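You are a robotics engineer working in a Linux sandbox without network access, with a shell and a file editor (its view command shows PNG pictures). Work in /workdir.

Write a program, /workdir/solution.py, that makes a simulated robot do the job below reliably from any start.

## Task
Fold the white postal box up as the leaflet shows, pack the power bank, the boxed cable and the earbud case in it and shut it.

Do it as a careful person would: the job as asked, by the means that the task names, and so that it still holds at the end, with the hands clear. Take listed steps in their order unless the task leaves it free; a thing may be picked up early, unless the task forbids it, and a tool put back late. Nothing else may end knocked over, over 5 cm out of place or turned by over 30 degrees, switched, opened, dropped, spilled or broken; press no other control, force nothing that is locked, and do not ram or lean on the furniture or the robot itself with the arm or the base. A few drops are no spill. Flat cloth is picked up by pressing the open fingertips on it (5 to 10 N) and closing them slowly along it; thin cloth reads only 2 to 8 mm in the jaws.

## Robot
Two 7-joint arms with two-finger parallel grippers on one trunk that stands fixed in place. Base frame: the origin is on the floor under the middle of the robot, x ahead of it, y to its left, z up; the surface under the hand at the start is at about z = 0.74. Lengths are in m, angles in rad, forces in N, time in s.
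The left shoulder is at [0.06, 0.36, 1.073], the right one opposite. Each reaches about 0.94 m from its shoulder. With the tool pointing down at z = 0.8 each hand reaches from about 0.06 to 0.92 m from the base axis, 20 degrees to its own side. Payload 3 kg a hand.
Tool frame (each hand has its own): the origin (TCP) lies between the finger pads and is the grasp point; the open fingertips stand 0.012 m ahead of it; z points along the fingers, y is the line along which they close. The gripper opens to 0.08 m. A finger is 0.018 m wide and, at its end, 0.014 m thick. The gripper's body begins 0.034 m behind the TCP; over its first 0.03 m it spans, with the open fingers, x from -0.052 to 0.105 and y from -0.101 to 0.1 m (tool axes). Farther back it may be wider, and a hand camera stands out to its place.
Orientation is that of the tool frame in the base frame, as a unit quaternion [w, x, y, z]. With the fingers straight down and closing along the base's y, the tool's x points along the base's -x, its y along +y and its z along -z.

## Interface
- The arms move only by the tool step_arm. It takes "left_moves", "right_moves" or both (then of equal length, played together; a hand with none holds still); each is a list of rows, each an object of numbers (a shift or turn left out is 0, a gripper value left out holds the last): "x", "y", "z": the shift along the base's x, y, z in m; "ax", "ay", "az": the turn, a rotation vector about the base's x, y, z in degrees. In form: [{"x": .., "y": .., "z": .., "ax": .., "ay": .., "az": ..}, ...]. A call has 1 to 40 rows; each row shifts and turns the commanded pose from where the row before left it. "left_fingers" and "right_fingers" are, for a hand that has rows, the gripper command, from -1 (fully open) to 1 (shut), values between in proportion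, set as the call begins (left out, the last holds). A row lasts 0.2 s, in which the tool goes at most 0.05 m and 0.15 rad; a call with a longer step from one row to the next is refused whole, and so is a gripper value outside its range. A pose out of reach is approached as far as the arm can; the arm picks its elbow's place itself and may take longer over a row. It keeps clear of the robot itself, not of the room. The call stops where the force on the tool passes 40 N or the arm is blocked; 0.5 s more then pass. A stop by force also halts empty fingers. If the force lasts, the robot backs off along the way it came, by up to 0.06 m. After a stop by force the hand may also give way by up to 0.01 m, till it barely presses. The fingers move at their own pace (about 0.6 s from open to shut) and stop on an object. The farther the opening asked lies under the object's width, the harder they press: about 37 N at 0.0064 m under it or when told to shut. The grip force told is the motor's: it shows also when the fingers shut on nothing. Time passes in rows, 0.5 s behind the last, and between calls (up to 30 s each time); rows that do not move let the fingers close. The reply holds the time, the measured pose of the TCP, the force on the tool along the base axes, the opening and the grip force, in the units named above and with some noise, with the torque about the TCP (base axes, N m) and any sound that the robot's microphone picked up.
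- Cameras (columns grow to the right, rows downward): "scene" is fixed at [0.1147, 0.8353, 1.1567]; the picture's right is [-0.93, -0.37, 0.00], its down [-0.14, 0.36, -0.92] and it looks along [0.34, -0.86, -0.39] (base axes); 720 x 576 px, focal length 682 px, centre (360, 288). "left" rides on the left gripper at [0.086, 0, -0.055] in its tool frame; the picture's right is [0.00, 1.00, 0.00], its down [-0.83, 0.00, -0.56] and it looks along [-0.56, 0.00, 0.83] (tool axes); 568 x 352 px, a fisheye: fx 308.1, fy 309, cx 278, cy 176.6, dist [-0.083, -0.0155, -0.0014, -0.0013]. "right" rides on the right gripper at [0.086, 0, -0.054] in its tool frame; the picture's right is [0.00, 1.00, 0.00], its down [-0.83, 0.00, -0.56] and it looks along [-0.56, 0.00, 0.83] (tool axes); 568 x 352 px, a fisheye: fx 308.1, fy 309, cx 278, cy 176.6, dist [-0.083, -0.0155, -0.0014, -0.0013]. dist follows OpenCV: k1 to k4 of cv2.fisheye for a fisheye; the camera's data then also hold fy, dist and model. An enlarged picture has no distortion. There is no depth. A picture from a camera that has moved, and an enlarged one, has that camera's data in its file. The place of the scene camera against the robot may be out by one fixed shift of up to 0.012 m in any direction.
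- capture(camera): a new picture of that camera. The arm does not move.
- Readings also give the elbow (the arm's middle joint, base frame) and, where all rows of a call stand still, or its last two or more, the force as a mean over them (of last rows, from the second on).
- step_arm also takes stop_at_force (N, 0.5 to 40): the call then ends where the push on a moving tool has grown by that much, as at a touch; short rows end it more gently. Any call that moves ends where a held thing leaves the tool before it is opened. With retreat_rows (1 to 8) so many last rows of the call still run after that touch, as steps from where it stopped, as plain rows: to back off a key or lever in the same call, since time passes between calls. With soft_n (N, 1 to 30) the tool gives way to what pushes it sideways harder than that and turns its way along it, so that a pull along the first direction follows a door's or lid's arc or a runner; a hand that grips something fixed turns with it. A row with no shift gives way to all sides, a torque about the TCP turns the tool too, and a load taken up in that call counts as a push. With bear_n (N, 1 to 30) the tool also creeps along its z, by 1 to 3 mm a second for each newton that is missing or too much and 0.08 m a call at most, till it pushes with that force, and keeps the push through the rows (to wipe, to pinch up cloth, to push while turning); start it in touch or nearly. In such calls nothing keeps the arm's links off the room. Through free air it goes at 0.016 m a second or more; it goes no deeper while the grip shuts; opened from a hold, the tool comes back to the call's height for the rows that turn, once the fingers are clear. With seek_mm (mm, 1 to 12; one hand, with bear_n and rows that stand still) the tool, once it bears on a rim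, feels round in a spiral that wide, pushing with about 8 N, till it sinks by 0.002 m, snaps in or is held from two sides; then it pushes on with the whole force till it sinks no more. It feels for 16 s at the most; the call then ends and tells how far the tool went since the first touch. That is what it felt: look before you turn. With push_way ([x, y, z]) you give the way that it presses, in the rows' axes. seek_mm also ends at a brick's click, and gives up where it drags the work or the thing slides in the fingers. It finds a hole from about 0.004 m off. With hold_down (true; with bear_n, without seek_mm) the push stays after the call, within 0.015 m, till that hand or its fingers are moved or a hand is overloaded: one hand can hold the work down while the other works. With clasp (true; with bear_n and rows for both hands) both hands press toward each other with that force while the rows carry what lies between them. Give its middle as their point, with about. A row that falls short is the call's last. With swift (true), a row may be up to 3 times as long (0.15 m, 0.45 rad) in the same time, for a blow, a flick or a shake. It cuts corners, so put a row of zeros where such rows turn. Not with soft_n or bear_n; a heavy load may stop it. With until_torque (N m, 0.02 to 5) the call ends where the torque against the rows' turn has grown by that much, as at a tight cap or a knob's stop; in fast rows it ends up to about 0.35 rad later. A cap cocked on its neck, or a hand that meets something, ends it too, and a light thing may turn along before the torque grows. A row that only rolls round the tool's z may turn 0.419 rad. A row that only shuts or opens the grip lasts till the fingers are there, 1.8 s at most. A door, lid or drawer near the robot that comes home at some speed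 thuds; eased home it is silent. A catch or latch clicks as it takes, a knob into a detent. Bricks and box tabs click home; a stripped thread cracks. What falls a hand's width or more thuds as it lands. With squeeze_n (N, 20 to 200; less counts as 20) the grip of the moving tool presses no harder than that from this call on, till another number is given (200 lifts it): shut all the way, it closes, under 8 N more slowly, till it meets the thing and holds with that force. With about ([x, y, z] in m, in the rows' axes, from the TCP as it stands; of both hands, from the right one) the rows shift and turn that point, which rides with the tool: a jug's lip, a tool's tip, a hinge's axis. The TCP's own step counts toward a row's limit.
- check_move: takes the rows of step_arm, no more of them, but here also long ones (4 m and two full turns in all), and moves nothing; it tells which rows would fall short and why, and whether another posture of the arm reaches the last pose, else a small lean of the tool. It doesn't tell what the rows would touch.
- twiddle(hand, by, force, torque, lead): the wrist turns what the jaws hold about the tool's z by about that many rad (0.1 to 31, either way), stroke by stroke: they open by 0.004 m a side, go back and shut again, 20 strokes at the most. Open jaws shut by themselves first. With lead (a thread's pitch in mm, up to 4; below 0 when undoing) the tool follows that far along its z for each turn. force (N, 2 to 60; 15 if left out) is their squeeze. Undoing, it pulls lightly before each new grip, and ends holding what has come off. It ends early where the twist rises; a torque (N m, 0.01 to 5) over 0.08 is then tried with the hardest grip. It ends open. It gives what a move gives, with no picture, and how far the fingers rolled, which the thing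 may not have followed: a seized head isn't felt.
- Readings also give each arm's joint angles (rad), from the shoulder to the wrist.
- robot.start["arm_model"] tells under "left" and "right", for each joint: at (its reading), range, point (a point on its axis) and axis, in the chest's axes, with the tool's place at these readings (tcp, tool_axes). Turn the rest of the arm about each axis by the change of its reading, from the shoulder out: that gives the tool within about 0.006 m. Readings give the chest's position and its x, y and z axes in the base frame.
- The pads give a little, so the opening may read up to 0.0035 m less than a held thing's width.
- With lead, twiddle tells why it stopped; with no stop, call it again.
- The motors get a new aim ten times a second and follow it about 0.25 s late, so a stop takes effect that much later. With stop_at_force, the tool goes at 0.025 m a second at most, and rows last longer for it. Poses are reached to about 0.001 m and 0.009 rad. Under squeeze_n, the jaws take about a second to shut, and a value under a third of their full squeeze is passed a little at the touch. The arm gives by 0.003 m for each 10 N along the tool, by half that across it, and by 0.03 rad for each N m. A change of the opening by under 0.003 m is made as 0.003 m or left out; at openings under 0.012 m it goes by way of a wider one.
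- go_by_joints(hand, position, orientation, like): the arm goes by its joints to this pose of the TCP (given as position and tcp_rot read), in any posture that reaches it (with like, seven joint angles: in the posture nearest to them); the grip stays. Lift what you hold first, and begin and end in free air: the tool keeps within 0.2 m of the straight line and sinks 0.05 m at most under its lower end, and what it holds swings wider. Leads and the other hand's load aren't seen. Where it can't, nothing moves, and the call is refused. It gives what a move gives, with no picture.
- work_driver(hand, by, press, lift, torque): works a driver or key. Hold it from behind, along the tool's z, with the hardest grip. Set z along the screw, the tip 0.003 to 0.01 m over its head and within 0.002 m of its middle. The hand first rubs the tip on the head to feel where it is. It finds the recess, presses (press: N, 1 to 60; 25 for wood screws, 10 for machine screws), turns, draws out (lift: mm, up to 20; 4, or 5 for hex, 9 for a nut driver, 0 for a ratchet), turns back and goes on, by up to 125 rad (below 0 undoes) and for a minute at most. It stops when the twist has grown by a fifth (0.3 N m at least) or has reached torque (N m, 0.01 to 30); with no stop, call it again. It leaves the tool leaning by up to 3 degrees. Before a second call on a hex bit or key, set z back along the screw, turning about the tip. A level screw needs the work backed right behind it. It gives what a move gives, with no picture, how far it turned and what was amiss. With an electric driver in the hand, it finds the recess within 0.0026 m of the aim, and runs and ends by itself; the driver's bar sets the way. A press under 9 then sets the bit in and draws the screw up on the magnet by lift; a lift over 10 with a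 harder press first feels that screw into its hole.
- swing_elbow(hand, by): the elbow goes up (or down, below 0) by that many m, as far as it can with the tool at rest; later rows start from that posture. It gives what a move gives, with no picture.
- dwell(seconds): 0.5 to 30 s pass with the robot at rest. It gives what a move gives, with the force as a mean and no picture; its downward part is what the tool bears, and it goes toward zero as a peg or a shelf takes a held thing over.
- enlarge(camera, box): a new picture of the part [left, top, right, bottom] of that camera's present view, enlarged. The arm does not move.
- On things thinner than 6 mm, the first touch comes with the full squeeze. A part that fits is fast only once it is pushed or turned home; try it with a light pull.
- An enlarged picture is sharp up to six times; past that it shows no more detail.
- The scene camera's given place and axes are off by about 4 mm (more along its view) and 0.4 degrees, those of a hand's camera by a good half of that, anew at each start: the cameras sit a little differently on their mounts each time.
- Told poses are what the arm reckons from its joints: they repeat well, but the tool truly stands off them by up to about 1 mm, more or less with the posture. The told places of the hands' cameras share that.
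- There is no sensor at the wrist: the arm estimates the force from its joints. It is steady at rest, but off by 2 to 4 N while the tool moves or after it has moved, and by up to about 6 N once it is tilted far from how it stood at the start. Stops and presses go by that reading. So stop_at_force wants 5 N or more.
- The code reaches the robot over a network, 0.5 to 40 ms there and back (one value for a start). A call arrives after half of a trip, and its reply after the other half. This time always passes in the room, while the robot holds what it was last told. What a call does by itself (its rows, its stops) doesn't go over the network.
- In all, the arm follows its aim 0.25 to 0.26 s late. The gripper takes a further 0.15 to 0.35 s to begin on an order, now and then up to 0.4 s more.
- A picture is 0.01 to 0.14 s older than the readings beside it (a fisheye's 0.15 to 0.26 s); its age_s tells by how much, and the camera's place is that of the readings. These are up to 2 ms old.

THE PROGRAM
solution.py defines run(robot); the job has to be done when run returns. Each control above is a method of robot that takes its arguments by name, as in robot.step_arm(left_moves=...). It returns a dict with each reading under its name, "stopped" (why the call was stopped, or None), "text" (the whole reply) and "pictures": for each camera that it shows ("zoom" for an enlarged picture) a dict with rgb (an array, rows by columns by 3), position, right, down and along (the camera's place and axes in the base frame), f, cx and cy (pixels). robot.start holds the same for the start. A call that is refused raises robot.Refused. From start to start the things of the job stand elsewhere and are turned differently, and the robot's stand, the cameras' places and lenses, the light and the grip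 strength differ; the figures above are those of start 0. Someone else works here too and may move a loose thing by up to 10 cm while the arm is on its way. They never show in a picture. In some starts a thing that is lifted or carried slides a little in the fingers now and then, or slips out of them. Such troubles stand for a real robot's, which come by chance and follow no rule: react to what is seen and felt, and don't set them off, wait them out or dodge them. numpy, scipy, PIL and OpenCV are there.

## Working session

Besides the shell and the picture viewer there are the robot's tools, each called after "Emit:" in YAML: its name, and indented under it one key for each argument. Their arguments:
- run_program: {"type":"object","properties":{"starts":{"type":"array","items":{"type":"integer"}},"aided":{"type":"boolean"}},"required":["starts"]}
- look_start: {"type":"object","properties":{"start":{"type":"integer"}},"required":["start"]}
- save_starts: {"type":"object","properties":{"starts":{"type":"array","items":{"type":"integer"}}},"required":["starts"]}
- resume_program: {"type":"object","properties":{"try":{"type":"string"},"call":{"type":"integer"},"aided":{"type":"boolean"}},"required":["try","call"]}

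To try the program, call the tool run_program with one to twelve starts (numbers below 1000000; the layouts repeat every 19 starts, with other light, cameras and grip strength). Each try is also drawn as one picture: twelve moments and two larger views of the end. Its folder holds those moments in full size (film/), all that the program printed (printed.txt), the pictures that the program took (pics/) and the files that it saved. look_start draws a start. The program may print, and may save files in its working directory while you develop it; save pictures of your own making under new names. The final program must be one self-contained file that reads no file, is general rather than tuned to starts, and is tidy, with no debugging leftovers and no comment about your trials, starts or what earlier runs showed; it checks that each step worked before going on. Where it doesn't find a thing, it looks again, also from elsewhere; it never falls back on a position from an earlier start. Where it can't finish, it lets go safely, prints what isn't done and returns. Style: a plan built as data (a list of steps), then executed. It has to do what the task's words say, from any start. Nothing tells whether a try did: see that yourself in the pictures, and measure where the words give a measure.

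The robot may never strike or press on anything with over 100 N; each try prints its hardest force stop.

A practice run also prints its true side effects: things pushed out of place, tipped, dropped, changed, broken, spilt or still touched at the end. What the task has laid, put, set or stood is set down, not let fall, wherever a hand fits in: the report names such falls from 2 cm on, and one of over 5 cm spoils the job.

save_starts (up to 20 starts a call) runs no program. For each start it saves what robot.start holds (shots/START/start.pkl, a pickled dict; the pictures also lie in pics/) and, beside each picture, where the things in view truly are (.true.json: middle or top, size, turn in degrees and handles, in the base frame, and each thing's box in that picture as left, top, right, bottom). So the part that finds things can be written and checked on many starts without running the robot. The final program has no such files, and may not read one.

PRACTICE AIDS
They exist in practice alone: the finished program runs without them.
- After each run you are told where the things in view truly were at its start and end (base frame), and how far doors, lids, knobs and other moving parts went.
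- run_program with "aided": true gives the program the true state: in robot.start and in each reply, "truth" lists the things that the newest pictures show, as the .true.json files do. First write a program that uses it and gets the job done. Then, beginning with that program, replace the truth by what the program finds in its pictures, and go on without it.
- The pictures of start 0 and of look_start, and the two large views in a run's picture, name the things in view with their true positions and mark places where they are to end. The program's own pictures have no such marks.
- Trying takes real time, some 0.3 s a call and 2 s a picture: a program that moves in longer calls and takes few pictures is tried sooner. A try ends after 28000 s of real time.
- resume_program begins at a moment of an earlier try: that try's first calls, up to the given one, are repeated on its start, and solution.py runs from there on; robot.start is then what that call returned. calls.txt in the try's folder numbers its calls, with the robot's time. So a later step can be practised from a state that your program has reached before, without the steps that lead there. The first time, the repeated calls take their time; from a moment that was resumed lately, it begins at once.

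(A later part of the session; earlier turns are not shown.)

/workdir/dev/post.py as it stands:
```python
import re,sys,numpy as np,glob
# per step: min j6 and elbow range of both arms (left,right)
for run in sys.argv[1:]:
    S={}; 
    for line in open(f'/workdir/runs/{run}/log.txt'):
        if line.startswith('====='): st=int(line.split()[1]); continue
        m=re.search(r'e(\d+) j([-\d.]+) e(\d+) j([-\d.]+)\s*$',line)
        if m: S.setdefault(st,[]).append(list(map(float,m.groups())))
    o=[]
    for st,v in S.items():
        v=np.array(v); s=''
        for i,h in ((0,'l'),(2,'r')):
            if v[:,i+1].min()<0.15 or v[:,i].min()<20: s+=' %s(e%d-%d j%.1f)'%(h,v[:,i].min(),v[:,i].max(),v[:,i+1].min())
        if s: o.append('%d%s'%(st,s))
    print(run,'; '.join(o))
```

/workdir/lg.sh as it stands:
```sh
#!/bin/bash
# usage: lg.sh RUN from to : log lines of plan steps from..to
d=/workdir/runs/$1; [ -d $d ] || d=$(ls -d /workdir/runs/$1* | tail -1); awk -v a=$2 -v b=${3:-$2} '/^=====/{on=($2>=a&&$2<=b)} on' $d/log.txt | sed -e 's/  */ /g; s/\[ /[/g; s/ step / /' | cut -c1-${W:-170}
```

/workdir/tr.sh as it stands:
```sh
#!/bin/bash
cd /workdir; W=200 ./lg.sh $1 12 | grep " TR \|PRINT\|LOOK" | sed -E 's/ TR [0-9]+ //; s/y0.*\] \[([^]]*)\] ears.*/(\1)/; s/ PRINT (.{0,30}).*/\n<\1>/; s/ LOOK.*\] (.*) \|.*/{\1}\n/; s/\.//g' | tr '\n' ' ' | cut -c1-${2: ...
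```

Emit:
run_program:
  starts: [1,7]
  aided: true

```text
start 1: the program ran to its end; ended at 960 s after 662 calls; force stops 17, the hardest at 47 N; side effects: none; picture: runs/113_start1/film.png
truly, at the start (base frame, m): white postal box middle [0.493, 0.02, 0.741], turned -6.0 degrees; power bank middle [0.368, 0.373, 0.75], turned -45.0 degrees; white postal box inside top [0.493, 0.021, 0.743], turned -6.0 degrees; boxed cable middle [0.436, -0.239, 0.75], turned -109.0 degrees; earbud case middle [0.62, -0.185, 0.75], turned 48.0 degrees; white postal box lid middle [0.514, 0.212, 0.741], turned to 0.0 degrees (shut 90.0, open 0.0); white postal box lid flap middle [0.524, 0.301, 0.741], turned to 0.0 degrees (shut 90.0, open 0.0); white postal box right lid wing middle [0.628, 0.202, 0.741], turned to 0.0 degrees (shut 90.0, open 0.0); white postal box back wall middle [0.504, 0.118, 0.741], turned to -0.0 degrees (shut 90.0, open 0.0); white postal box left lid wing middle [0.401, 0.227, 0.741], turned to 0.0 degrees (shut 90.0, open 0.0); white postal box right back ear middle [0.627, 0.104, 0.741], turned to 0.0 degrees (shut 90.0, open 0.0); white postal box left back ear middle [0.381, 0.131, 0.741], turned to 0.0 degrees (shut 90.0, open 0.0); white postal box inner wall middle [0.476, -0.13, 0.741], turned to 0.0 degrees (shut 90.0, open 0.0); white postal box wall top middle [0.479, -0.105, 0.741], turned to -0.0 degrees (shut 90.0, open 0.0); box leaflet middle [0.815, 0.132, 0.873], turned -88.0 degrees; white postal box front wall middle [0.482, -0.079, 0.741], turned to -0.0 degrees (shut 90.0, open 0.0)
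truly, at the end (base frame, m): white postal box middle [0.518, -0.05, 0.742], turned 2.0 degrees; power bank middle [0.368, 0.373, 0.75], turned -45.0 degrees; white postal box inside top [0.518, -0.048, 0.743], turned 2.0 degrees; boxed cable middle [0.392, -0.437, 0.75], turned -180.0 degrees; earbud case middle [0.642, -0.359, 0.75], turned 0.0 degrees; white postal box wall top middle [0.521, -0.153, 0.781], turned to 38.9 degrees (shut 90.0, open 0.0); white postal box inner wall middle [0.52, -0.131, 0.786], turned to 82.3 degrees (shut 90.0, open 0.0); white postal box front wall middle [0.52, -0.14, 0.759], turned to 52.5 degrees (shut 90.0, open 0.0); white postal box lid middle [0.512, 0.144, 0.741], turned to 0.0 degrees (shut 90.0, open 0.0); white postal box lid flap middle [0.509, 0.233, 0.742], turned to 0.1 degrees (shut 90.0, open 0.0); white postal box left front ear middle [0.447, -0.125, 0.763], turned to 89.5 degrees (shut 90.0, open 0.0); white postal box right front ear middle [0.592, -0.121, 0.763], turned to 89.2 degrees (shut 90.0, open 0.0); white postal box left lid wing middle [0.397, 0.143, 0.742], turned to 0.1 degrees (shut 90.0, open 0.0); white postal box right lid wing middle [0.626, 0.15, 0.742], turned to 0.8 degrees (shut 90.0, open 0.0); white postal box back wall middle [0.515, 0.05, 0.741], turned to -0.0 degrees (shut 90.0, open 0.0); white postal box left side middle [0.417, -0.053, 0.764], turned to 91.3 degrees (shut 90.0, open 0.0)
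truly, parts that move: white postal box lid turns from 90 (shut) to 0 (open) degrees: 0 at the start, -0.7 to 1.1 on the way, 0 at the end; white postal box lid flap turns from 90 (shut) to 0 (open) degrees: 0 at the start, 0 to 0.1 on the way, 0.1 at the end; white postal box right lid wing turns from 90 (shut) to 0 (open) degrees: 0 at the start, 0 to 0.9 on the way, 0.8 at the end; white postal box back wall turns from 90 (shut) to 0 (open) degrees: -0 at the start, -1.6 to 2.9 on the way, -0 at the end; white postal box left lid wing turns from 90 (shut) to 0 (open) degrees: 0 at the start, 0 to 0.1 on the way, 0.1 at the end; white postal box right back ear turns from 90 (shut) to 0 (open) degrees: 0 at the start, -55.1 to 0 on the way, -29.5 at the end; white postal box left back ear turns from 90 (shut) to 0 (open) degrees: 0 at the start, -59.8 to 0 on the way, -32.9 at the end; white postal box inner wall turns from 90 (shut) to 0 (open) degrees: 0 at the start, 0 to 140 on the way, 82.3 at the end
[11] the front wall is lifted by only 32 mm
[11] the front wall is lifted by only 43 mm
[12] the arm stopped: stopped in row 3 (right hand): the force on the tool passed its limit at 47 N (the readings a
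[12] the tabs haven't clicked home
[12] the tabs haven't clicked home
[12] the tabs haven't clicked home
[12] the tabs haven't clicked home
fside=31/25 nside=35/29 fside=91/92 nside=92/92 ffear=88/? nfear=90/? iwall=30/29 fwall=10/5 iwall=20/29 fwall=19/16 iwall=16/24 fwall=21/19 iwall=22/28 fwall=25/27 iwall=48/44 fwall=53/52 iwall=111/82 fwall=55/52 iwall=111/83 fwall=55/52 iwall=115/82
[12] NOT DONE

start 7: the program ran to its end; ended at 933 s after 641 calls; force stops 14, the hardest at 46 N; side effects: none; picture: runs/113_start7/film.png
truly, at the start (base frame, m): white postal box middle [0.511, 0.1, 0.741], turned 178.0 degrees; power bank middle [0.564, 0.424, 0.75], turned -126.0 degrees; white postal box inside top [0.511, 0.098, 0.743], turned 178.0 degrees; boxed cable middle [0.449, -0.3, 0.75], turned -57.0 degrees; earbud case middle [0.679, -0.266, 0.75], turned -43.0 degrees; white postal box lid flap middle [0.501, -0.183, 0.741], turned to 0.0 degrees (shut 90.0, open 0.0); white postal box left lid wing middle [0.618, -0.101, 0.741], turned to 0.0 degrees (shut 90.0, open 0.0); white postal box inner wall middle [0.516, 0.25, 0.741], turned to 0.0 degrees (shut 90.0, open 0.0); white postal box lid middle [0.504, -0.094, 0.741], turned to 0.0 degrees (shut 90.0, open 0.0); white postal box wall top middle [0.516, 0.225, 0.741], turned to -0.0 degrees (shut 90.0, open 0.0); white postal box front wall middle [0.515, 0.199, 0.741], turned to -0.0 degrees (shut 90.0, open 0.0); white postal box left front ear middle [0.639, 0.197, 0.741], turned to -0.0 degrees (shut 90.0, open 0.0); white postal box right front ear middle [0.391, 0.206, 0.741], turned to -0.0 degrees (shut 90.0, open 0.0); white postal box right lid wing middle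 [0.39, -0.092, 0.741], turned to 0.0 degrees (shut 90.0, open 0.0); white postal box left back ear middle [0.631, -0.003, 0.741], turned to 0.0 degrees (shut 90.0, open 0.0); white postal box back wall middle [0.507, 0.0, 0.741], turned to -0.0 degrees (shut 90.0, open 0.0)
truly, at the end (base frame, m): white postal box middle [0.515, 0.032, 0.742], turned 178.0 degrees; power bank middle [0.564, 0.447, 0.75], turned 1.0 degrees; white postal box inside top [0.515, 0.03, 0.743], turned 178.0 degrees; boxed cable middle [0.451, -0.383, 0.75], turned 179.0 degrees; earbud case middle [0.739, -0.34, 0.75], turned -180.0 degrees; white postal box wall top middle [0.52, 0.136, 0.781], turned to 39.2 degrees (shut 90.0, open 0.0); white postal box inner wall middle [0.519, 0.114, 0.787], turned to 81.7 degrees (shut 90.0, open 0.0); white postal box front wall middle [0.519, 0.122, 0.76], turned to 52.5 degrees (shut 90.0, open 0.0); white postal box lid middle [0.507, -0.161, 0.742], turned to 0.0 degrees (shut 90.0, open 0.0); white postal box lid flap middle [0.504, -0.251, 0.742], turned to 0.2 degrees (shut 90.0, open 0.0); white postal box right front ear middle [0.446, 0.108, 0.763], turned to 89.5 degrees (shut 90.0, open 0.0); white postal box left front ear middle [0.591, 0.103, 0.764], turned to 88.8 degrees (shut 90.0, open 0.0); white postal box left lid wing middle [0.621, -0.169, 0.742], turned to 1.0 degrees (shut 90.0, open 0.0); white postal box right lid wing middle [0.393, -0.159, 0.742], turned to 0.1 degrees (shut 90.0, open 0.0); white postal box back wall middle [0.511, -0.067, 0.742], turned to -0.0 degrees (shut 90.0, open 0.0); white postal box right side middle [0.415, 0.036, 0.764], turned to 91.5 degrees (shut 90.0, open 0.0)
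truly, parts that move: white postal box lid flap turns from 90 (shut) to 0 (open) degrees: 0 at the start, 0 to 0.3 on the way, 0.2 at the end; white postal box left lid wing turns from 90 (shut) to 0 (open) degrees: 0 at the start, 0 to 1 on the way, 1 at the end; white postal box inner wall turns from 90 (shut) to 0 (open) degrees: 0 at the start, -0.1 to 139.2 on the way, 81.7 at the end; white postal box lid turns from 90 (shut) to 0 (open) degrees: 0 at the start, -0.5 to 0.9 on the way, 0 at the end; white postal box wall top turns from 90 (shut) to 0 (open) degrees: -0 at the start, -0 to 74.8 on the way, 39.2 at the end; white postal box front wall turns from 90 (shut) to 0 (open) degrees: -0 at the start, -0.1 to 90.7 on the way, 52.5 at the end; white postal box left front ear turns from 90 (shut) to 0 (open) degrees: -0 at the start, -46.8 to 155.7 on the way, 88.8 at the end; white postal box right front ear turns from 90 (shut) to 0 (open) degrees: -0 at the start, -63.1 to 155.5 on the way, 89.5 at the end
[11] the front wall is lifted by only 26 mm
[12] the arm stopped: stopped in row 3 (left hand): the force on the tool passed its limit at 44 N (the readings ar
[12] the tabs haven't clicked home
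[12] the tabs haven't clicked home
[12] the tabs haven't clicked home
[12] the tabs haven't clicked home
fside=30/26 nside=36/31 fside=90/90 nside=93/93 ffear=88/? nfear=90/? iwall=33/31 fwall=4/0 iwall=23/31 fwall=20/17 iwall=26/30 fwall=21/22 iwall=46/44 fwall=52/52 iwall=97/82 fwall=54/52 iwall=109/82 fwall=53/52 iwall=108/82
[12] NOT DONE
```

```bash
cd /workdir && ./tr.sh 113_start1; ./tr.sh 113_start7; python3 dev/post.py 113_start1 113_start7
```

```text
w19 t0 i28 (-0 0) w2 t5 i49 (-5 4) w50 t11 i81 (-4 -0) w59 t3 i47 (-17 20) w46 t2 i45 (-3 -1)  <the arm stopped: stopped in ro> {fwall=25/27 iwall=48/44}   LOOK (357, 'right') [05 -02 01] | x 05064 y -00409 yaw 175 w27 t1 i44 (1 0) w27 t1 i44 (-0 1) w77 t4 i53 (-3 -0) w87 t6 i62 (-3 2) w91 t9 i72 (-4 5) w91 t10 i78 (-3 4) w84 t9 i81 (0 2) w79 t10 i88 (1 4) w82 t10 i108 (-0 5) w85 t10 i120 (-1 6) w88 t9 i134 (-2 5) w90 t8 i138 (-2 2) w90 t9 i140 (2 0) w91 t12 i140 (2 0) w91 t12 i139 (2 -0) w91 t14 i139 (1 0) w91 t18 i138 (-1 13) w91 t19 i138 (-4 33) w91 t20 i137 (-1 5) w91 t22 i136 (1 6) w91 t24 i136 (-0 0) w91 t27 i135 (2 -0) w91 t34 i132 (0 1) w91 t40 i130 (1 1)  <the tabs haven't clicked home> {fwall=53/52 wtop=0/23 iwall=111/82}  {wtop=0/23 iwall=111/82}  w52 t23 i82 (-0 1) w52 t23 i82 (-2 -1) w79 t23 i82 (-4 -1) w78 t23 i82 (-1 -1) w86 t23 i82 (-2 1) w73 t23 i82 (0 -1) w74 t26 i95 (-3 2) w80 t27 i103 (-4 4) w86 t29 i114 (2 2) w86 t30 i114 (0 2) w88 t29 i122 (1 2) w90 t30 i127 (1 2) w91 t36 i129 (1 1) w91 t41 i129 (0 0) w91 t48 i126 (1 -1) w91 t52 i123 (-1 10) w91 t53 i122 (-5 28) w91 t55 i122 (1 1) w91 t55 i122 (0 3) w91 t54 i122 (-0 -0) w91 t54 i122 (0 -1) w91 t60 i119 (0 3) w91 t60 i120 (-1 3)  <the tabs haven't clicked home> {fwall=55/52 wtop=0/32 iwall=111/83 nbear=-38/-33}  {wtop=0/32 iwall=111/83}  w52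 t32 i82 (1 0) w52 t32 i82 (-2 -1) w81 t32 i82 (-5 -0) w81 t32 i82 (-1 -0) w86 t32 i82 (-3 2) w71 t32 i82 (0 -2) w76 t33 i88 (-2 2) w81 t36 i94 (-4 3) w85 t37 i105 (0 

w17 t1 i30 (-0 -3) w-0 t5 i52 (-6 1) w41 t6 i67 (-6 1) w50 t13 i81 (-21 22) w22 t2 i45 (-1 -3)  <the arm stopped: stopped in ro> {fwall=21/22 iwall=46/44}   LOOK (336, 'right') [15 13 -03] | x 05056 y 00232 yaw 17774 w22 t2 i44 (0 -2) w22 t2 i44 (-0 -3) w74 t5 i58 (-2 -2) w86 t6 i66 (-3 0) w91 t8 i73 (-2 1) w91 t10 i80 (-4 1) w84 t9 i82 (-2 0) w80 t9 i91 (-0 1) w82 t10 i112 (-0 3) w86 t10 i122 (-1 2) w89 t9 i134 (-0 1) w90 t8 i138 (-0 0) w90 t11 i139 (1 -2) w91 t14 i138 (1 -2) w91 t15 i138 (1 -2) w91 t18 i137 (0 -0) w91 t19 i137 (-2 16) w91 t20 i137 (-5 30) w91 t21 i137 (-0 2) w91 t23 i136 (-2 2) w91 t23 i136 (-1 -1) w91 t24 i136 (-0 -2) w91 t35 i132 (-1 -0) w91 t38 i131 (1 4)  <the tabs haven't clicked home> {fwall=52/52 wtop=0/22 iwall=97/82}  {wtop=0/22 iwall=97/82}  w52 t22 i82 (0 -1) w52 t22 i82 (-2 -1) w83 t22 i82 (-4 -3) w84 t22 i82 (-4 -2) w89 t22 i82 (-4 0) w77 t22 i82 (-2 -4) w84 t28 i109 (-6 -1) w84 t27 i104 (-3 0) w86 t29 i113 (0 1) w87 t30 i116 (2 -0) w89 t31 i122 (-0 -1) w90 t31 i131 (1 -3) w91 t38 i129 (-0 -2) w91 t50 i125 (-0 -2) w91 t53 i123 (-1 -2) w91 t55 i122 (-3 9) w91 t57 i121 (-5 27) w90 t60 i119 (2 -0) w90 t60 i119 (-0 0) w90 t58 i120 (0 -2) w91 t58 i120 (0 -2) w91 t58 i120 (-0 -2) w90 t61 i118 (-0 2) w90 t60 i119 (0 -0)  <the tabs haven't clicked home> {fwall=54/52 wtop=0/33 iwall=109/82}  {wtop=0/33 iwall=109/82}  w52 t33 i82 (0 -2) w52 t33 i82 (-2 -2) w80 t33 i82 (-4 -3) w80 t33 i82 (-3 -4) w87 t33 i82 (-5 -1) w72 t34 i83 (-1 -3) w75 t35 i88 (-2 -1)

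113_start1 1 r(e31-64 j-0.0); 4 r(e31-47 j-0.3); 6 r(e36-49 j-0.1); 9 r(e29-52 j-0.0); 12 r(e15-45 j0.2)
113_start7 1 r(e24-64 j0.1); 4 l(e32-49 j-0.3); 6 l(e38-50 j-0.1); 9 l(e32-53 j0.0); 12 l(e14-41 j0.3)
```

```bash
cd /workdir && ls && ls dev && wc -l dev/core.py dev/eyes.py dev/fold.py && cat mk.sh mkd.sh
```

```text
__pycache__
dev
lg.sh
mk.sh
mkd.sh
pics
pr.sh
res.sh
runs
shots
solution.py
start0
summ.py
tr.sh
core.py
core_old.py
core_v7.py
dbg.py
e1.py
e10.py
e11.py
e12.py
e13.py
e14.py
e15.py
e16.py
e17.py
e18.py
e19.py
e2.py
e20.py
e21.py
e22.py
e23.py
e24.py
e25.py
e3.py
e4.py
e5.py
e6.py
e7.py
e8.py
e9.py
ed.py
emu.py
eyes.py
eyes_new.py
eyes_v3.py
eyes_v4.py
eyes_v7.py
fold.py
fold_old.py
fold_onehand.py
fold_v2.py
fold_v3.py
fold_v4.py
fold_v5.py
fold_v6.py
fold_v7.py
g1.py
g2.py
itemtest.py
k1.py
kin.py
kin2.py
lay.py
lib0.py
log.py
o1.py
o2.py
pinch.py
piv.py
post.py
redo.py
redo2.py
redo3.py
s1.py
show.py
t2.py
t3.py
t4.py
v1.py
v2.py
v3.py
vis0.py
vt.py
x1.py
x2.py
x3.py
x4.py
x5.py
zoom.py
  150 dev/core.py
  271 dev/eyes.py
  861 dev/fold.py
 1282 total
#!/bin/bash
cd /workdir; cat "$@" > solution.py; python3 -m py_compile solution.py
#!/bin/bash
# usage: mkd.sh "python dict args for CFG" [extra files]
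cd /workdir; c="$1"; shift; cat dev/core.py dev/eyes.py dev/fold.py dev/dbg.py dev/log.py "$@" > solution.py; echo "CFG.update($c)" >> solution.py; python3 -m py_compile solution.py
```

```bash
cd /workdir && cat dev/core.py
```

```text
"""Fold the postal box, pack the three things in it and shut it."""
from collections import namedtuple
from contextlib import suppress
from itertools import product

import cv2
import numpy as np
from scipy.ndimage import binary_fill_holes
from scipy.optimize import least_squares
from scipy.spatial.transform import Rotation

HANDS = ("left", "right")
TABLE_Z = 0.74
DOWN = np.diag([-1.0, 1.0, -1.0])
ELBOW_UP = [0.0, -0.3, 0.0, 2.6, 0.0, 0.85, 0.0]
ELBOW_OUT = [-1.0, 0.65, 1.35, 2.5, -0.85, 0.85, 0.97]      # leaves room for the other wrist
TIP = 12            # the fingertips stand this far ahead of the TCP
SHOULDER = (0.06, 0.36)
ELBOW_ROOM = 0.305  # nearer to its shoulder than this, a hand can only stay low over the table


def sin(degrees):
    return np.sin(np.radians(degrees))


def cos(degrees):
    return np.cos(np.radians(degrees))


def turn(axis, degrees):
    return Rotation.from_euler(axis, degrees, degrees=True).as_matrix()


def steps(first, last, most):
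    """Values from first to last, both included, at most `most` apart."""
    return np.linspace(first, last, int(np.ceil(abs(last - first) / most)) + 1)


def off_shoulder(place):
    """The shortest shift that gives the elbow room with the hand at `place`."""
    way = np.array([place[0] - SHOULDER[0], place[1] - np.copysign(SHOULDER[1], place[1]), 0])
    return way * max(ELBOW_ROOM / np.linalg.norm(way) - 1, 0)


class Failed(Exception):
    """A step did not do what it should."""


class Slipped(Failed):
    """A move ended because what was between the jaws came free."""


# ---------------------------------------------------------------- moving the arms

class Arms:
    """Turns lists of poses (place in m, rotation matrix) into rows for step_arm."""

    def __init__(self, robot):
        self.robot = robot
        self.last, self.sounds = robot.start, ""
        self.aim = {hand: self.pose(hand) for hand in HANDS}

    def pose(self, hand):
        w, x, y, z = self.last[hand + "_tcp_rot"]
        return np.array(self.last[hand + "_position"]), Rotation.from_quat([x, y, z, w]).as_matrix()

    def force(self, hand):
        return np.array(self.last[hand + "_force"])

    def opening(self, hand):
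        return 1000 * self.last[hand + "_opening"]

    def rows(self, hand, poses, pace, spin):
        """The poses passed row by row, no more than `pace` mm and `spin` degrees apart."""
        out, (p, r) = [], self.aim[hand]
        for q, s in poses:
            w = Rotation.from_matrix(s @ r.T).as_rotvec()
            n = int(np.ceil(max(1e-6, 1000 * np.linalg.norm(q - p) / pace, np.degrees(np.linalg.norm(w)) / spin)))
            out += [(p + (q - p) * k / n, Rotation.from_rotvec(w * k / n).as_matrix() @ r) for k in range(1, n + 1)]
            p, r = q, s
        return out

    def deltas(self, hand, path):
        out, (p, r) = [], self.aim[hand]
        for q, s in path:
            w = Rotation.from_matrix(s @ r.T).as_rotvec(degrees=True)
            out.append(dict(zip(("x", "y", "z", "ax", "ay", "az"), map(float, (*(q - p), *w)))))
            p, r = q, s
        return out

    def move(self, goals, pace=40, spin=8, jaws=None, rest=0, **options):
        """Takes each hand of `goals` through its poses; `jaws` gives openings in mm."""
        paths = {hand: self.rows(hand, poses or [self.aim[hand]], pace, spin) for hand, poses in goals.items()}
        length = max(map(len, paths.values())) + rest
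        paths = {hand: path + [path[-1]] * (length - len(path)) for hand, path in paths.items()}
        for hand, width in (jaws or {}).items():
            options[hand + "_fingers"] = float(1 - width / 40)
        for i in range(0, length, 40):
            moves = {hand + "_moves": self.deltas(hand, path[i:i + 40]) for hand, path in paths.items()}
            self.last = self.robot.step_arm(**moves, **options)
            self.sounds += str(self.last.get("heard", ""))
            trouble = self.last["stopped"] or next((v for k, v in self.last.items() if "out of reach" in k), None)
            if trouble:
                self.aim.update({hand: self.pose(hand) for hand in paths})
                raise (Slipped if "left the tool" in trouble else Failed)("the arm stopped: %s" % trouble)
            self.aim.update({hand: path[i:i + 40][-1] for hand, path in paths.items()})

    def by_joints(self, hand, pose, posture, roll):
        """Takes the hand to the pose, if possible in that posture, with the wrist turned on by `roll` degrees."""
        x, y, z, w = map(float, Rotation.from_matrix(pose[1]).as_quat())
        like = [*posture[:6], posture[6] + float(np.radians(roll))]
        for _ in range(2):
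            with suppress(self.robot.Refused):
                self.last = self.robot.go_by_joints(hand=hand, position=pose[0].tolist(), orientation=[w, x, y, z], like=like)
                self.aim[hand] = self.pose(hand)
                return
            self.move({hand: [pose]})

    def grip(self, hand, width, **options):
        self.move({hand: []}, jaws={hand: width}, **options)

    def wait(self, seconds):
        self.last = self.robot.dwell(seconds=seconds)


class Frame:
    """The box's own axes, in mm: origin on the table under the middle of its floor, x away from
    the robot, y toward the lid. With the lid on the robot's right they are a mirror image, and
    the two arms swap their parts."""

    def __init__(self, x, y, yaw):
        self.x, self.y, self.yaw = x, y, yaw
        self.mirror = 1 if cos(yaw) > 0 else -1
        self.origin = np.array([x, y, TABLE_Z])
        self.axes = turn("z", yaw) @ np.diag([self.mirror, 1, 1])
        self.lid_hand, self.front_hand = HANDS[::self.mirror]

    def world(self, point):
        return self.origin + np.asarray(point, float) @ self.axes.T / 1000

    def local(self, point):
        return 1000 * (np.asarray(point, float) - self.origin) @ self.axes

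    def pose(self, point, yaw, lean=(0, 0), part=(0, 0)):
        """The tool's pose that puts a part of the fingertips at `point`. The fingers point down, the
        camera is toward -x turned by `yaw`, and the wrist leans toward +x and +y by `lean` degrees.
        `part` is the way from the middle of the tips to that part, before the leaning."""
        tilt = turn("y", lean[0]) @ turn("x", -lean[1])
        place = np.asarray(point, float) - tilt @ [*part, -TIP]
        return self.world(place), self.axes @ tilt @ turn("z", yaw) @ DOWN @ np.diag([1, self.mirror, 1])
```

```bash
cd /workdir && cat dev/eyes.py
```

```text
# ---------------------------------------------------------------- the things, in mm

HALF = 1.4          # half the card's thickness; the creases lie this high over the table
ITEMS = {"earbud case": (56, 44), "power bank": (98, 46), "boxed cable": (92, 44)}
ITEM_HEIGHT = 21
TINTS = {           # log(red / blue) and log(red / green), less those of the table
    "table": (0, 0), "card": (-0.44, -0.21),
    "earbud case": (-0.87, -0.06), "power bank": (0.3, 0.55), "boxed cable": (-1.1, -0.82),
}


def dotted(corners, gap=5):
    """Points all round a polygon, about `gap` apart."""
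    ends = np.array(corners, float)
    return np.concatenate([a + (b - a) * t[:, None] for a, b in zip(ends, np.roll(ends, -1, 0))
                           for t in [np.linspace(0, 1, int(np.linalg.norm(b - a) / gap) + 1, endpoint=False)]])


def cut_blank():
    """For each panel: the panel it hangs on, a point of its crease, the way out from there, its rim."""
    panels = {}
    for name, parent, crease, half in (
            ("floor", None, 1, [(101.6, -76.6), (101.6, 76.6)]),
            ("front wall", "floor", -76.6, [(102, -121.6), (102, -76.6)]),
            ("wall top", "front wall", -121.6, [(97, -128.5), (97, -119.8)]),
            ("inner wall", "wall top", -128.5, [(39, -172), (39, -175), (72, -175), (72, -172), (96, -172), (96, -128.5)]),
            ("back wall", "floor", 76.6, [(101, 76.6), (101, 121.6)]),
            ("lid", "back wall", 121.6, [(97, 121.6), (97, 264.6)]),
            ("lid flap", "lid", 264.6, [(92, 264.6), (81.5, 301.5)])):
        panels[name] = parent, (0, crease), (0, np.sign(crease)), dotted(half + [(-x, y) for x, y in half[::-1]])
    for side, word in SIDES.items():
        for name, parent, crease, corners in (
                ("side", "floor", (101.6, 0), [(101.6, -73.1), (146.5, -73.1), (146.5, 73.1), (101.6, 73.1)]),
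                ("front ear", word + "side", (0, -73.1), [(104.5, -73.1), (104.5, -133), (136, -133), (145, -114), (145, -73.1)]),
                ("back ear", word + "side", (0, 73.1), [(104.5, 73.1), (145, 73.1), (145, 108), (136, 126), (104.5, 126)]),
                ("wing", "lid", (97, 0), [(97, 126), (108, 131), (120, 143), (134, 168), (134, 244), (97, 258)])):
            crease = np.multiply(crease, (side, 1))
            panels[word + name] = parent, crease, np.sign(crease), dotted(np.multiply(corners, (side, 1))[::side])
    return panels


SIDES = {1: "far ", -1: "near "}
PANELS = cut_blank()
PLACE = {"x": 0.01, "y": 0.01, "yaw": 3}
MOUNTS = {hand: ["%s camera %d" % (hand, i) for i in range(6)] for hand in HANDS}


def placed(state):
    return Frame(state["x"], state["y"], state["yaw"])


def folded(state):
    """Each panel's rim and normal in the base frame, with the box placed and folded as `state` says."""
    box = placed(state)
    moves, faces = {None: (box.axes, 1000 * box.origin + [0, 0, HALF])}, {}
    for name, (parent, crease, out, rim) in PANELS.items():
        rot, shift = moves[parent]
        fold = cv2.Rodrigues(np.radians(state.get(name, 0)) * np.array([out[1], -out[0], 0.0]))[0]
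        rot, shift = moves[name] = rot @ fold, shift + rot @ ((np.eye(3) - fold)[:, :2] @ crease)
        faces[name] = (rim @ rot[:, :2].T + shift) / 1000, rot[:, 2]
    return faces


def hanging_on(name):
    """The panel and all those that turn with it."""
    return [name] + [n for child, panel in PANELS.items() if panel[0] == name for n in hanging_on(child)]


# ---------------------------------------------------------------- seeing

Place = namedtuple("Place", "middle angle doubt")
CELL = 0.0025
GRID = np.stack(np.meshgrid(np.arange(0.1, 1.1, CELL), np.arange(-0.9, 0.9, CELL), indexing="ij"), -1)


def sample(image, pixels):
    pixels = pixels.astype(np.float32)
    return cv2.remap(image, pixels[..., 0], pixels[..., 1], cv2.INTER_LINEAR)


def block(pose, *spans):
    """Points that fill a block, given by its spans in mm along the axes of a tool at `pose`."""
    return pose[0] + np.stack(np.meshgrid(*(np.linspace(*span, 7) for span in spans)), -1).reshape(-1, 3) @ pose[1].T / 1000


def cells(points):
    """Column and row in GRID of points of the base frame."""
    return np.round((np.asarray(points)[..., :2] - GRID[0, 0])[..., ::-1] / CELL).astype(np.int32)


class Picture:
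    """A picture of a hand's camera, with its pixels sorted by their tint."""

    def __init__(self, hand, shot, state, hidden):
        """`hidden` lists clouds of points behind which nothing can be seen."""
        self.hand, self.shot = hand, shot
        rgb = shot["rgb"].astype(np.float32)
        self.blue = cv2.GaussianBlur(rgb[..., 2], (0, 0), 0.7)
        level = np.log(cv2.GaussianBlur(rgb, (0, 0), 0.9) + 4)
        tint, lit = level[..., :1] - level[..., :0:-1], level.max(-1) > np.log(32)
        cover = np.zeros(lit.shape, np.uint8)
        for cloud in hidden:
            ahead = cloud[(cloud - shot["position"]) @ shot["along"] > 0.01]
            if len(ahead):
                cv2.fillConvexPoly(cover, cv2.convexHull(np.int32(self.project(state, ahead))), 1)
        lit &= cover == 0
        warm = lit & (tint[..., 0] > 0.36) & (np.abs(tint[..., 1] - 0.45 * tint[..., 0]) < 0.1)
        tint = tint - (np.median(tint[warm], 0) if warm.any() else (0.55, 0.25))
        off = np.array([np.hypot(tint[..., 0] - a, 1.5 * (tint[..., 1] - b)) for a, b in TINTS.values()])
        self.shows = {name: np.float32(lit & (off.argmin(0) == i) & (off[i] < (0.6 if name in ITEMS else 0.35))) for i, name in enumerate(TINTS)}

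    def camera(self, state):
        """The camera's place and axes, corrected for how it sits on its mount."""
        axes = np.array([self.shot[key] for key in ("right", "down", "along")], float)
        error = np.array([state[key] for key in MOUNTS[self.hand]])
        return self.shot["position"] + error[:3] @ axes / 1000, cv2.Rodrigues(np.radians(error[3:]))[0] @ axes

    def project(self, state, points):
        (place, axes), shot = self.camera(state), self.shot
        seen = (points - place) @ axes.T
        off = np.linalg.norm(seen[..., :2], axis=-1, keepdims=True) + 1e-9
        angle = np.arctan2(off, seen[..., 2:])
        near = np.minimum(angle, 1.15)
        radius = angle * np.polyval([*shot["dist"][::-1], 1], near ** 2)
        return seen[..., :2] / off * radius * (shot["f"], shot["fy"]) + (shot["cx"], shot["cy"])

    def from_above(self, state, name, height, grid=GRID):
        """Where on a level plane, `height` mm over the table, the picture shows that tint."""
        points = np.dstack([grid, np.full(grid.shape[:2], TABLE_Z + height / 1000)])
        return sample(self.shows[name], self.project(state, points)) > 0.5

    def standing(self, state, name, floor, grid):
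        """Where that item stands on a level plane: its top shows there, and the table or the card doesn't show at its foot."""
        top, foot = floor + ITEM_HEIGHT - 3, floor + 7
        return self.from_above(state, name, top, grid) & ~self.from_above(state, "table", foot, grid) & ~self.from_above(state, "card", foot, grid)

    def rims(self, state, faces):
        """The rim, in pixels, of each panel's face toward the camera."""
        place = self.camera(state)[0]
        rims = [rim + np.sign((place - rim[0]) @ normal) * HALF / 1000 * normal for rim, normal in faces.values()]
        return np.split(self.project(state, np.concatenate(rims)), np.cumsum([len(rim) for rim in rims])[:-1])

    def outline(self, state):
        """All rim points, the way out of their panel, that panel's name, and which lie on the white outline.
        The outside of the finished front takes the table's tint, so the white ends at its top."""
        faces = folded(state)
        rims = dict(zip(faces, self.rims(state, faces)))
        cover, ways = np.zeros(self.blue.shape, np.float32), []
        for rim in rims.values():
            cv2.fillPoly(cover, [np.int32(8 * rim)], 1, shift=3)
            way = (np.roll(rim, -1, 0) - np.roll(rim, 1, 0))[:, ::-1] * (1, -1) * np.sign(cv2.contourArea(np.float32(rim), True))
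            ways.append(way / (np.linalg.norm(way, axis=1, keepdims=True) + 1e-9))
        rim, normal = faces["front wall"]
        if state["wall top"] and normal @ (self.camera(state)[0] - rim[0]) < 0:
            for name, white in (("front wall", 0), ("wall top", 1)):
                cv2.fillPoly(cover, [np.int32(8 * rims[name])], white, shift=3)
        points, ways = np.concatenate(list(rims.values())), np.concatenate(ways)
        inside, *outside = sample(cover, points[:, None] + ways[:, None] * [[-2], [2.5], [6]]).T
        return points, ways, np.repeat(list(rims), list(map(len, rims.values()))), (inside > 0.5) & (np.max(outside, 0) < 0.2)

    def edges(self, state, reach, panels):
        """For points on the outline: their numbers, the nearby edge from card to table, and the way out."""
        points, ways, names, outer = self.outline(state)
        along = np.arange(-reach - 3, reach + 3.1, 0.5)
        across = points[:, None] + ways[:, None] * along[:, None]
        card, table, blue = (sample(image, across) for image in (self.shows["card"], self.shows["table"], self.blue))
        drop = (blue[:, 5:-7] - blue[:, 7:-5]) * (card[:, :-12] > 0.5) * (table[:, 12:] > 0.5)
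        best = (drop * (1 - 0.3 * np.abs(along[6:-6]) / reach)).argmax(1)
        weight = np.maximum(drop, 0) ** 2 * (np.abs(np.arange(drop.shape[1]) - best[:, None]) <= 2)
        found = np.flatnonzero(outer & np.isin(names, panels) & (weight.max(1) > 25))
        offset = weight[found] @ along[6:-6] / weight[found].sum(1)
        return found, points[found] + ways[found] * offset[:, None], ways[found]

    def agreement(self, state, panels=tuple(PANELS)):
        """How many points of these panels' rims lie on an edge of the card, and how many pixels of their faces on card
        and on bare table. The outside of a wall is lit by the table and takes its tint, so that doesn't count against it."""
        faces, place = folded(state), self.camera(state)[0]
        cover, shaded = np.zeros((2, *self.blue.shape), np.uint8)
        for pixels, (name, (rim, normal)) in zip(self.rims(state, faces), faces.items()):
            if name in panels:
                outside = normal @ (place - rim[0]) < 0 and normal[2] > -0.5
                cv2.fillPoly(shaded if outside else cover, [np.int32(8 * pixels)], 1, shift=3)
        points, ways, names, _ = self.outline(state)
        across = (points[:, None] + ways[:, None] * [[-2], [2]])[np.isin(names, panels)]
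        card, table, blue = (sample(image, across) for image in (self.shows["card"], self.shows["table"], self.blue))
        step = np.clip(4 * np.abs(np.log((blue[:, 0] + 1) / (blue[:, 1] + 1))), 0, 1)
        return np.array([card[:, 0] @ (0.6 * table[:, 1] + 0.4 * step),
                         self.shows["card"][cover + shaded > 0].sum(), self.shows["table"][cover > shaded].sum()])


def fitted(state, pictures, leeway, reaches=(8, 4, 2), panels=tuple(PANELS)):
    """The state that lays the box's outline best on the pictures; `leeway` tells how far each number may be off."""
    def changed(by):
        return {**state, **{key: state[key] + step * size for (key, size), step in zip(leeway.items(), by)}}

    def misfit(by):
        trial = changed(by)
        faces = folded(trial)
        return np.concatenate([0.7 * by] + [((np.concatenate(picture.rims(trial, faces))[found] - edge) * way).sum(1)
                                            for picture, (found, edge, way) in zip(pictures, edges)])

    by = np.zeros(len(leeway))
    for reach in reaches:
        edges = [picture.edges(changed(by), reach, panels) for picture in pictures]
        by = np.clip(least_squares(misfit, by, loss="cauchy", f_scale=reach / 3, max_nfev=8).x, -4, 4)
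    return changed(by)


def likeness(state, pictures, panels=tuple(PANELS)):
    return sum(picture.agreement(state, panels) for picture in pictures) @ (1, 0.03, -0.06)


def find_box(state, pictures, yaws, within):
    """The state with the box moved to where its footprint matches the pictures best."""
    table = np.any([picture.from_above(state, "table", 2) for picture in pictures], 0)
    card = np.any([picture.from_above(state, "card", 2) for picture in pictures], 0)
    seen, best = np.float32(np.where(table, -1, card & within))[::2, ::2], (-np.inf, state)
    for yaw in yaws:
        shape = np.zeros((140, 140), np.float32)
        for rim, _ in folded({**state, "x": 0, "y": 0, "yaw": yaw}).values():
            cv2.fillPoly(shape, [np.int32(np.round(rim[:, 1::-1] / (2 * CELL) + 70))], 1)
        template = 2 * shape - cv2.dilate(shape, np.ones((9, 9)))
        scores = cv2.filter2D(seen, -1, template, borderType=cv2.BORDER_CONSTANT)
        if scores.max() > best[0]:
            x, y = GRID[::2, ::2][np.unravel_index(scores.argmax(), scores.shape)]
            best = scores.max(), {**state, "x": x, "y": y, "yaw": yaw}
    return best[1]


def find_item(state, picture, name, within):
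    """The item's middle, the direction of its length, and by how many mm its size is off; None if it isn't in view."""
    def largest_patch(grid, allowed):
        patch = np.uint8(picture.standing(state, name, 0, grid) & allowed)
        _, labels, stats, _ = cv2.connectedComponentsWithStats(cv2.morphologyEx(patch, cv2.MORPH_CLOSE, np.ones((5, 5))))
        return grid[labels == 1 + stats[1:, 4].argmax()] if len(stats) > 1 else None

    rough = largest_patch(GRID, within)
    if rough is None:
        return None
    grid = rough.mean(0) + np.stack(np.meshgrid(*[np.arange(-0.08, 0.08, 0.0006)] * 2, indexing="ij"), -1)
    column, row = np.moveaxis(np.clip(cells(grid), 0, np.array(within.shape[::-1]) - 1), -1, 0)
    patch = largest_patch(grid, within[row, column])
    if patch is None:
        return None
    middle, size, angle = cv2.minAreaRect(np.float32(1000 * patch))
    doubt = np.abs(np.sort(size)[::-1] - ITEMS[name]).max()
    return Place(np.array(middle) / 1000, (angle + 90 * (size[1] > size[0])) % 180, doubt) if doubt < 25 else None


def sticking_out(state, picture, name, pose):
    """How far the item in the jaws of a tool at `pose` reaches toward the camera, in mm."""
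    along = np.arange(0, 85)
    line = (pose[0] + along[:, None] / 1000 * pose[1][:, 0])[None, :, :2]
    return (along * picture.standing(state, name, 1000 * (pose[0][2] - TABLE_Z) - TIP - 6, line)).max()


def measured(state, pictures, moved, leeway):
    """The state brought up to date with the pictures; `moved` gives, for panels that were moved, the angles to try.
    Two panels are tried together, more of them one after the other."""
    loose = {panel for name in moved for panel in hanging_on(name)}
    if leeway:
        state = fitted(state, pictures, leeway, (20, 8, 3), [name for name in PANELS if name not in loose])
    groups = [list(moved)] if len(moved) == 2 else [[name] for name in moved]
    for number, names in enumerate(groups):
        later = {panel for (name,) in groups[number + 1:] for panel in hanging_on(name)}
        panels = [panel for panel in PANELS if panel not in later]
        trials = ({**state, **dict(zip(names, angles))} for angles in product(*(range(*moved[name], 2 * len(names)) for name in names)))
        state = max(trials, key=lambda trial: likeness(trial, pictures, panels))
    return fitted(state, pictures, {**leeway, **dict.fromkeys(moved, 4)}, (4, 2))
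```

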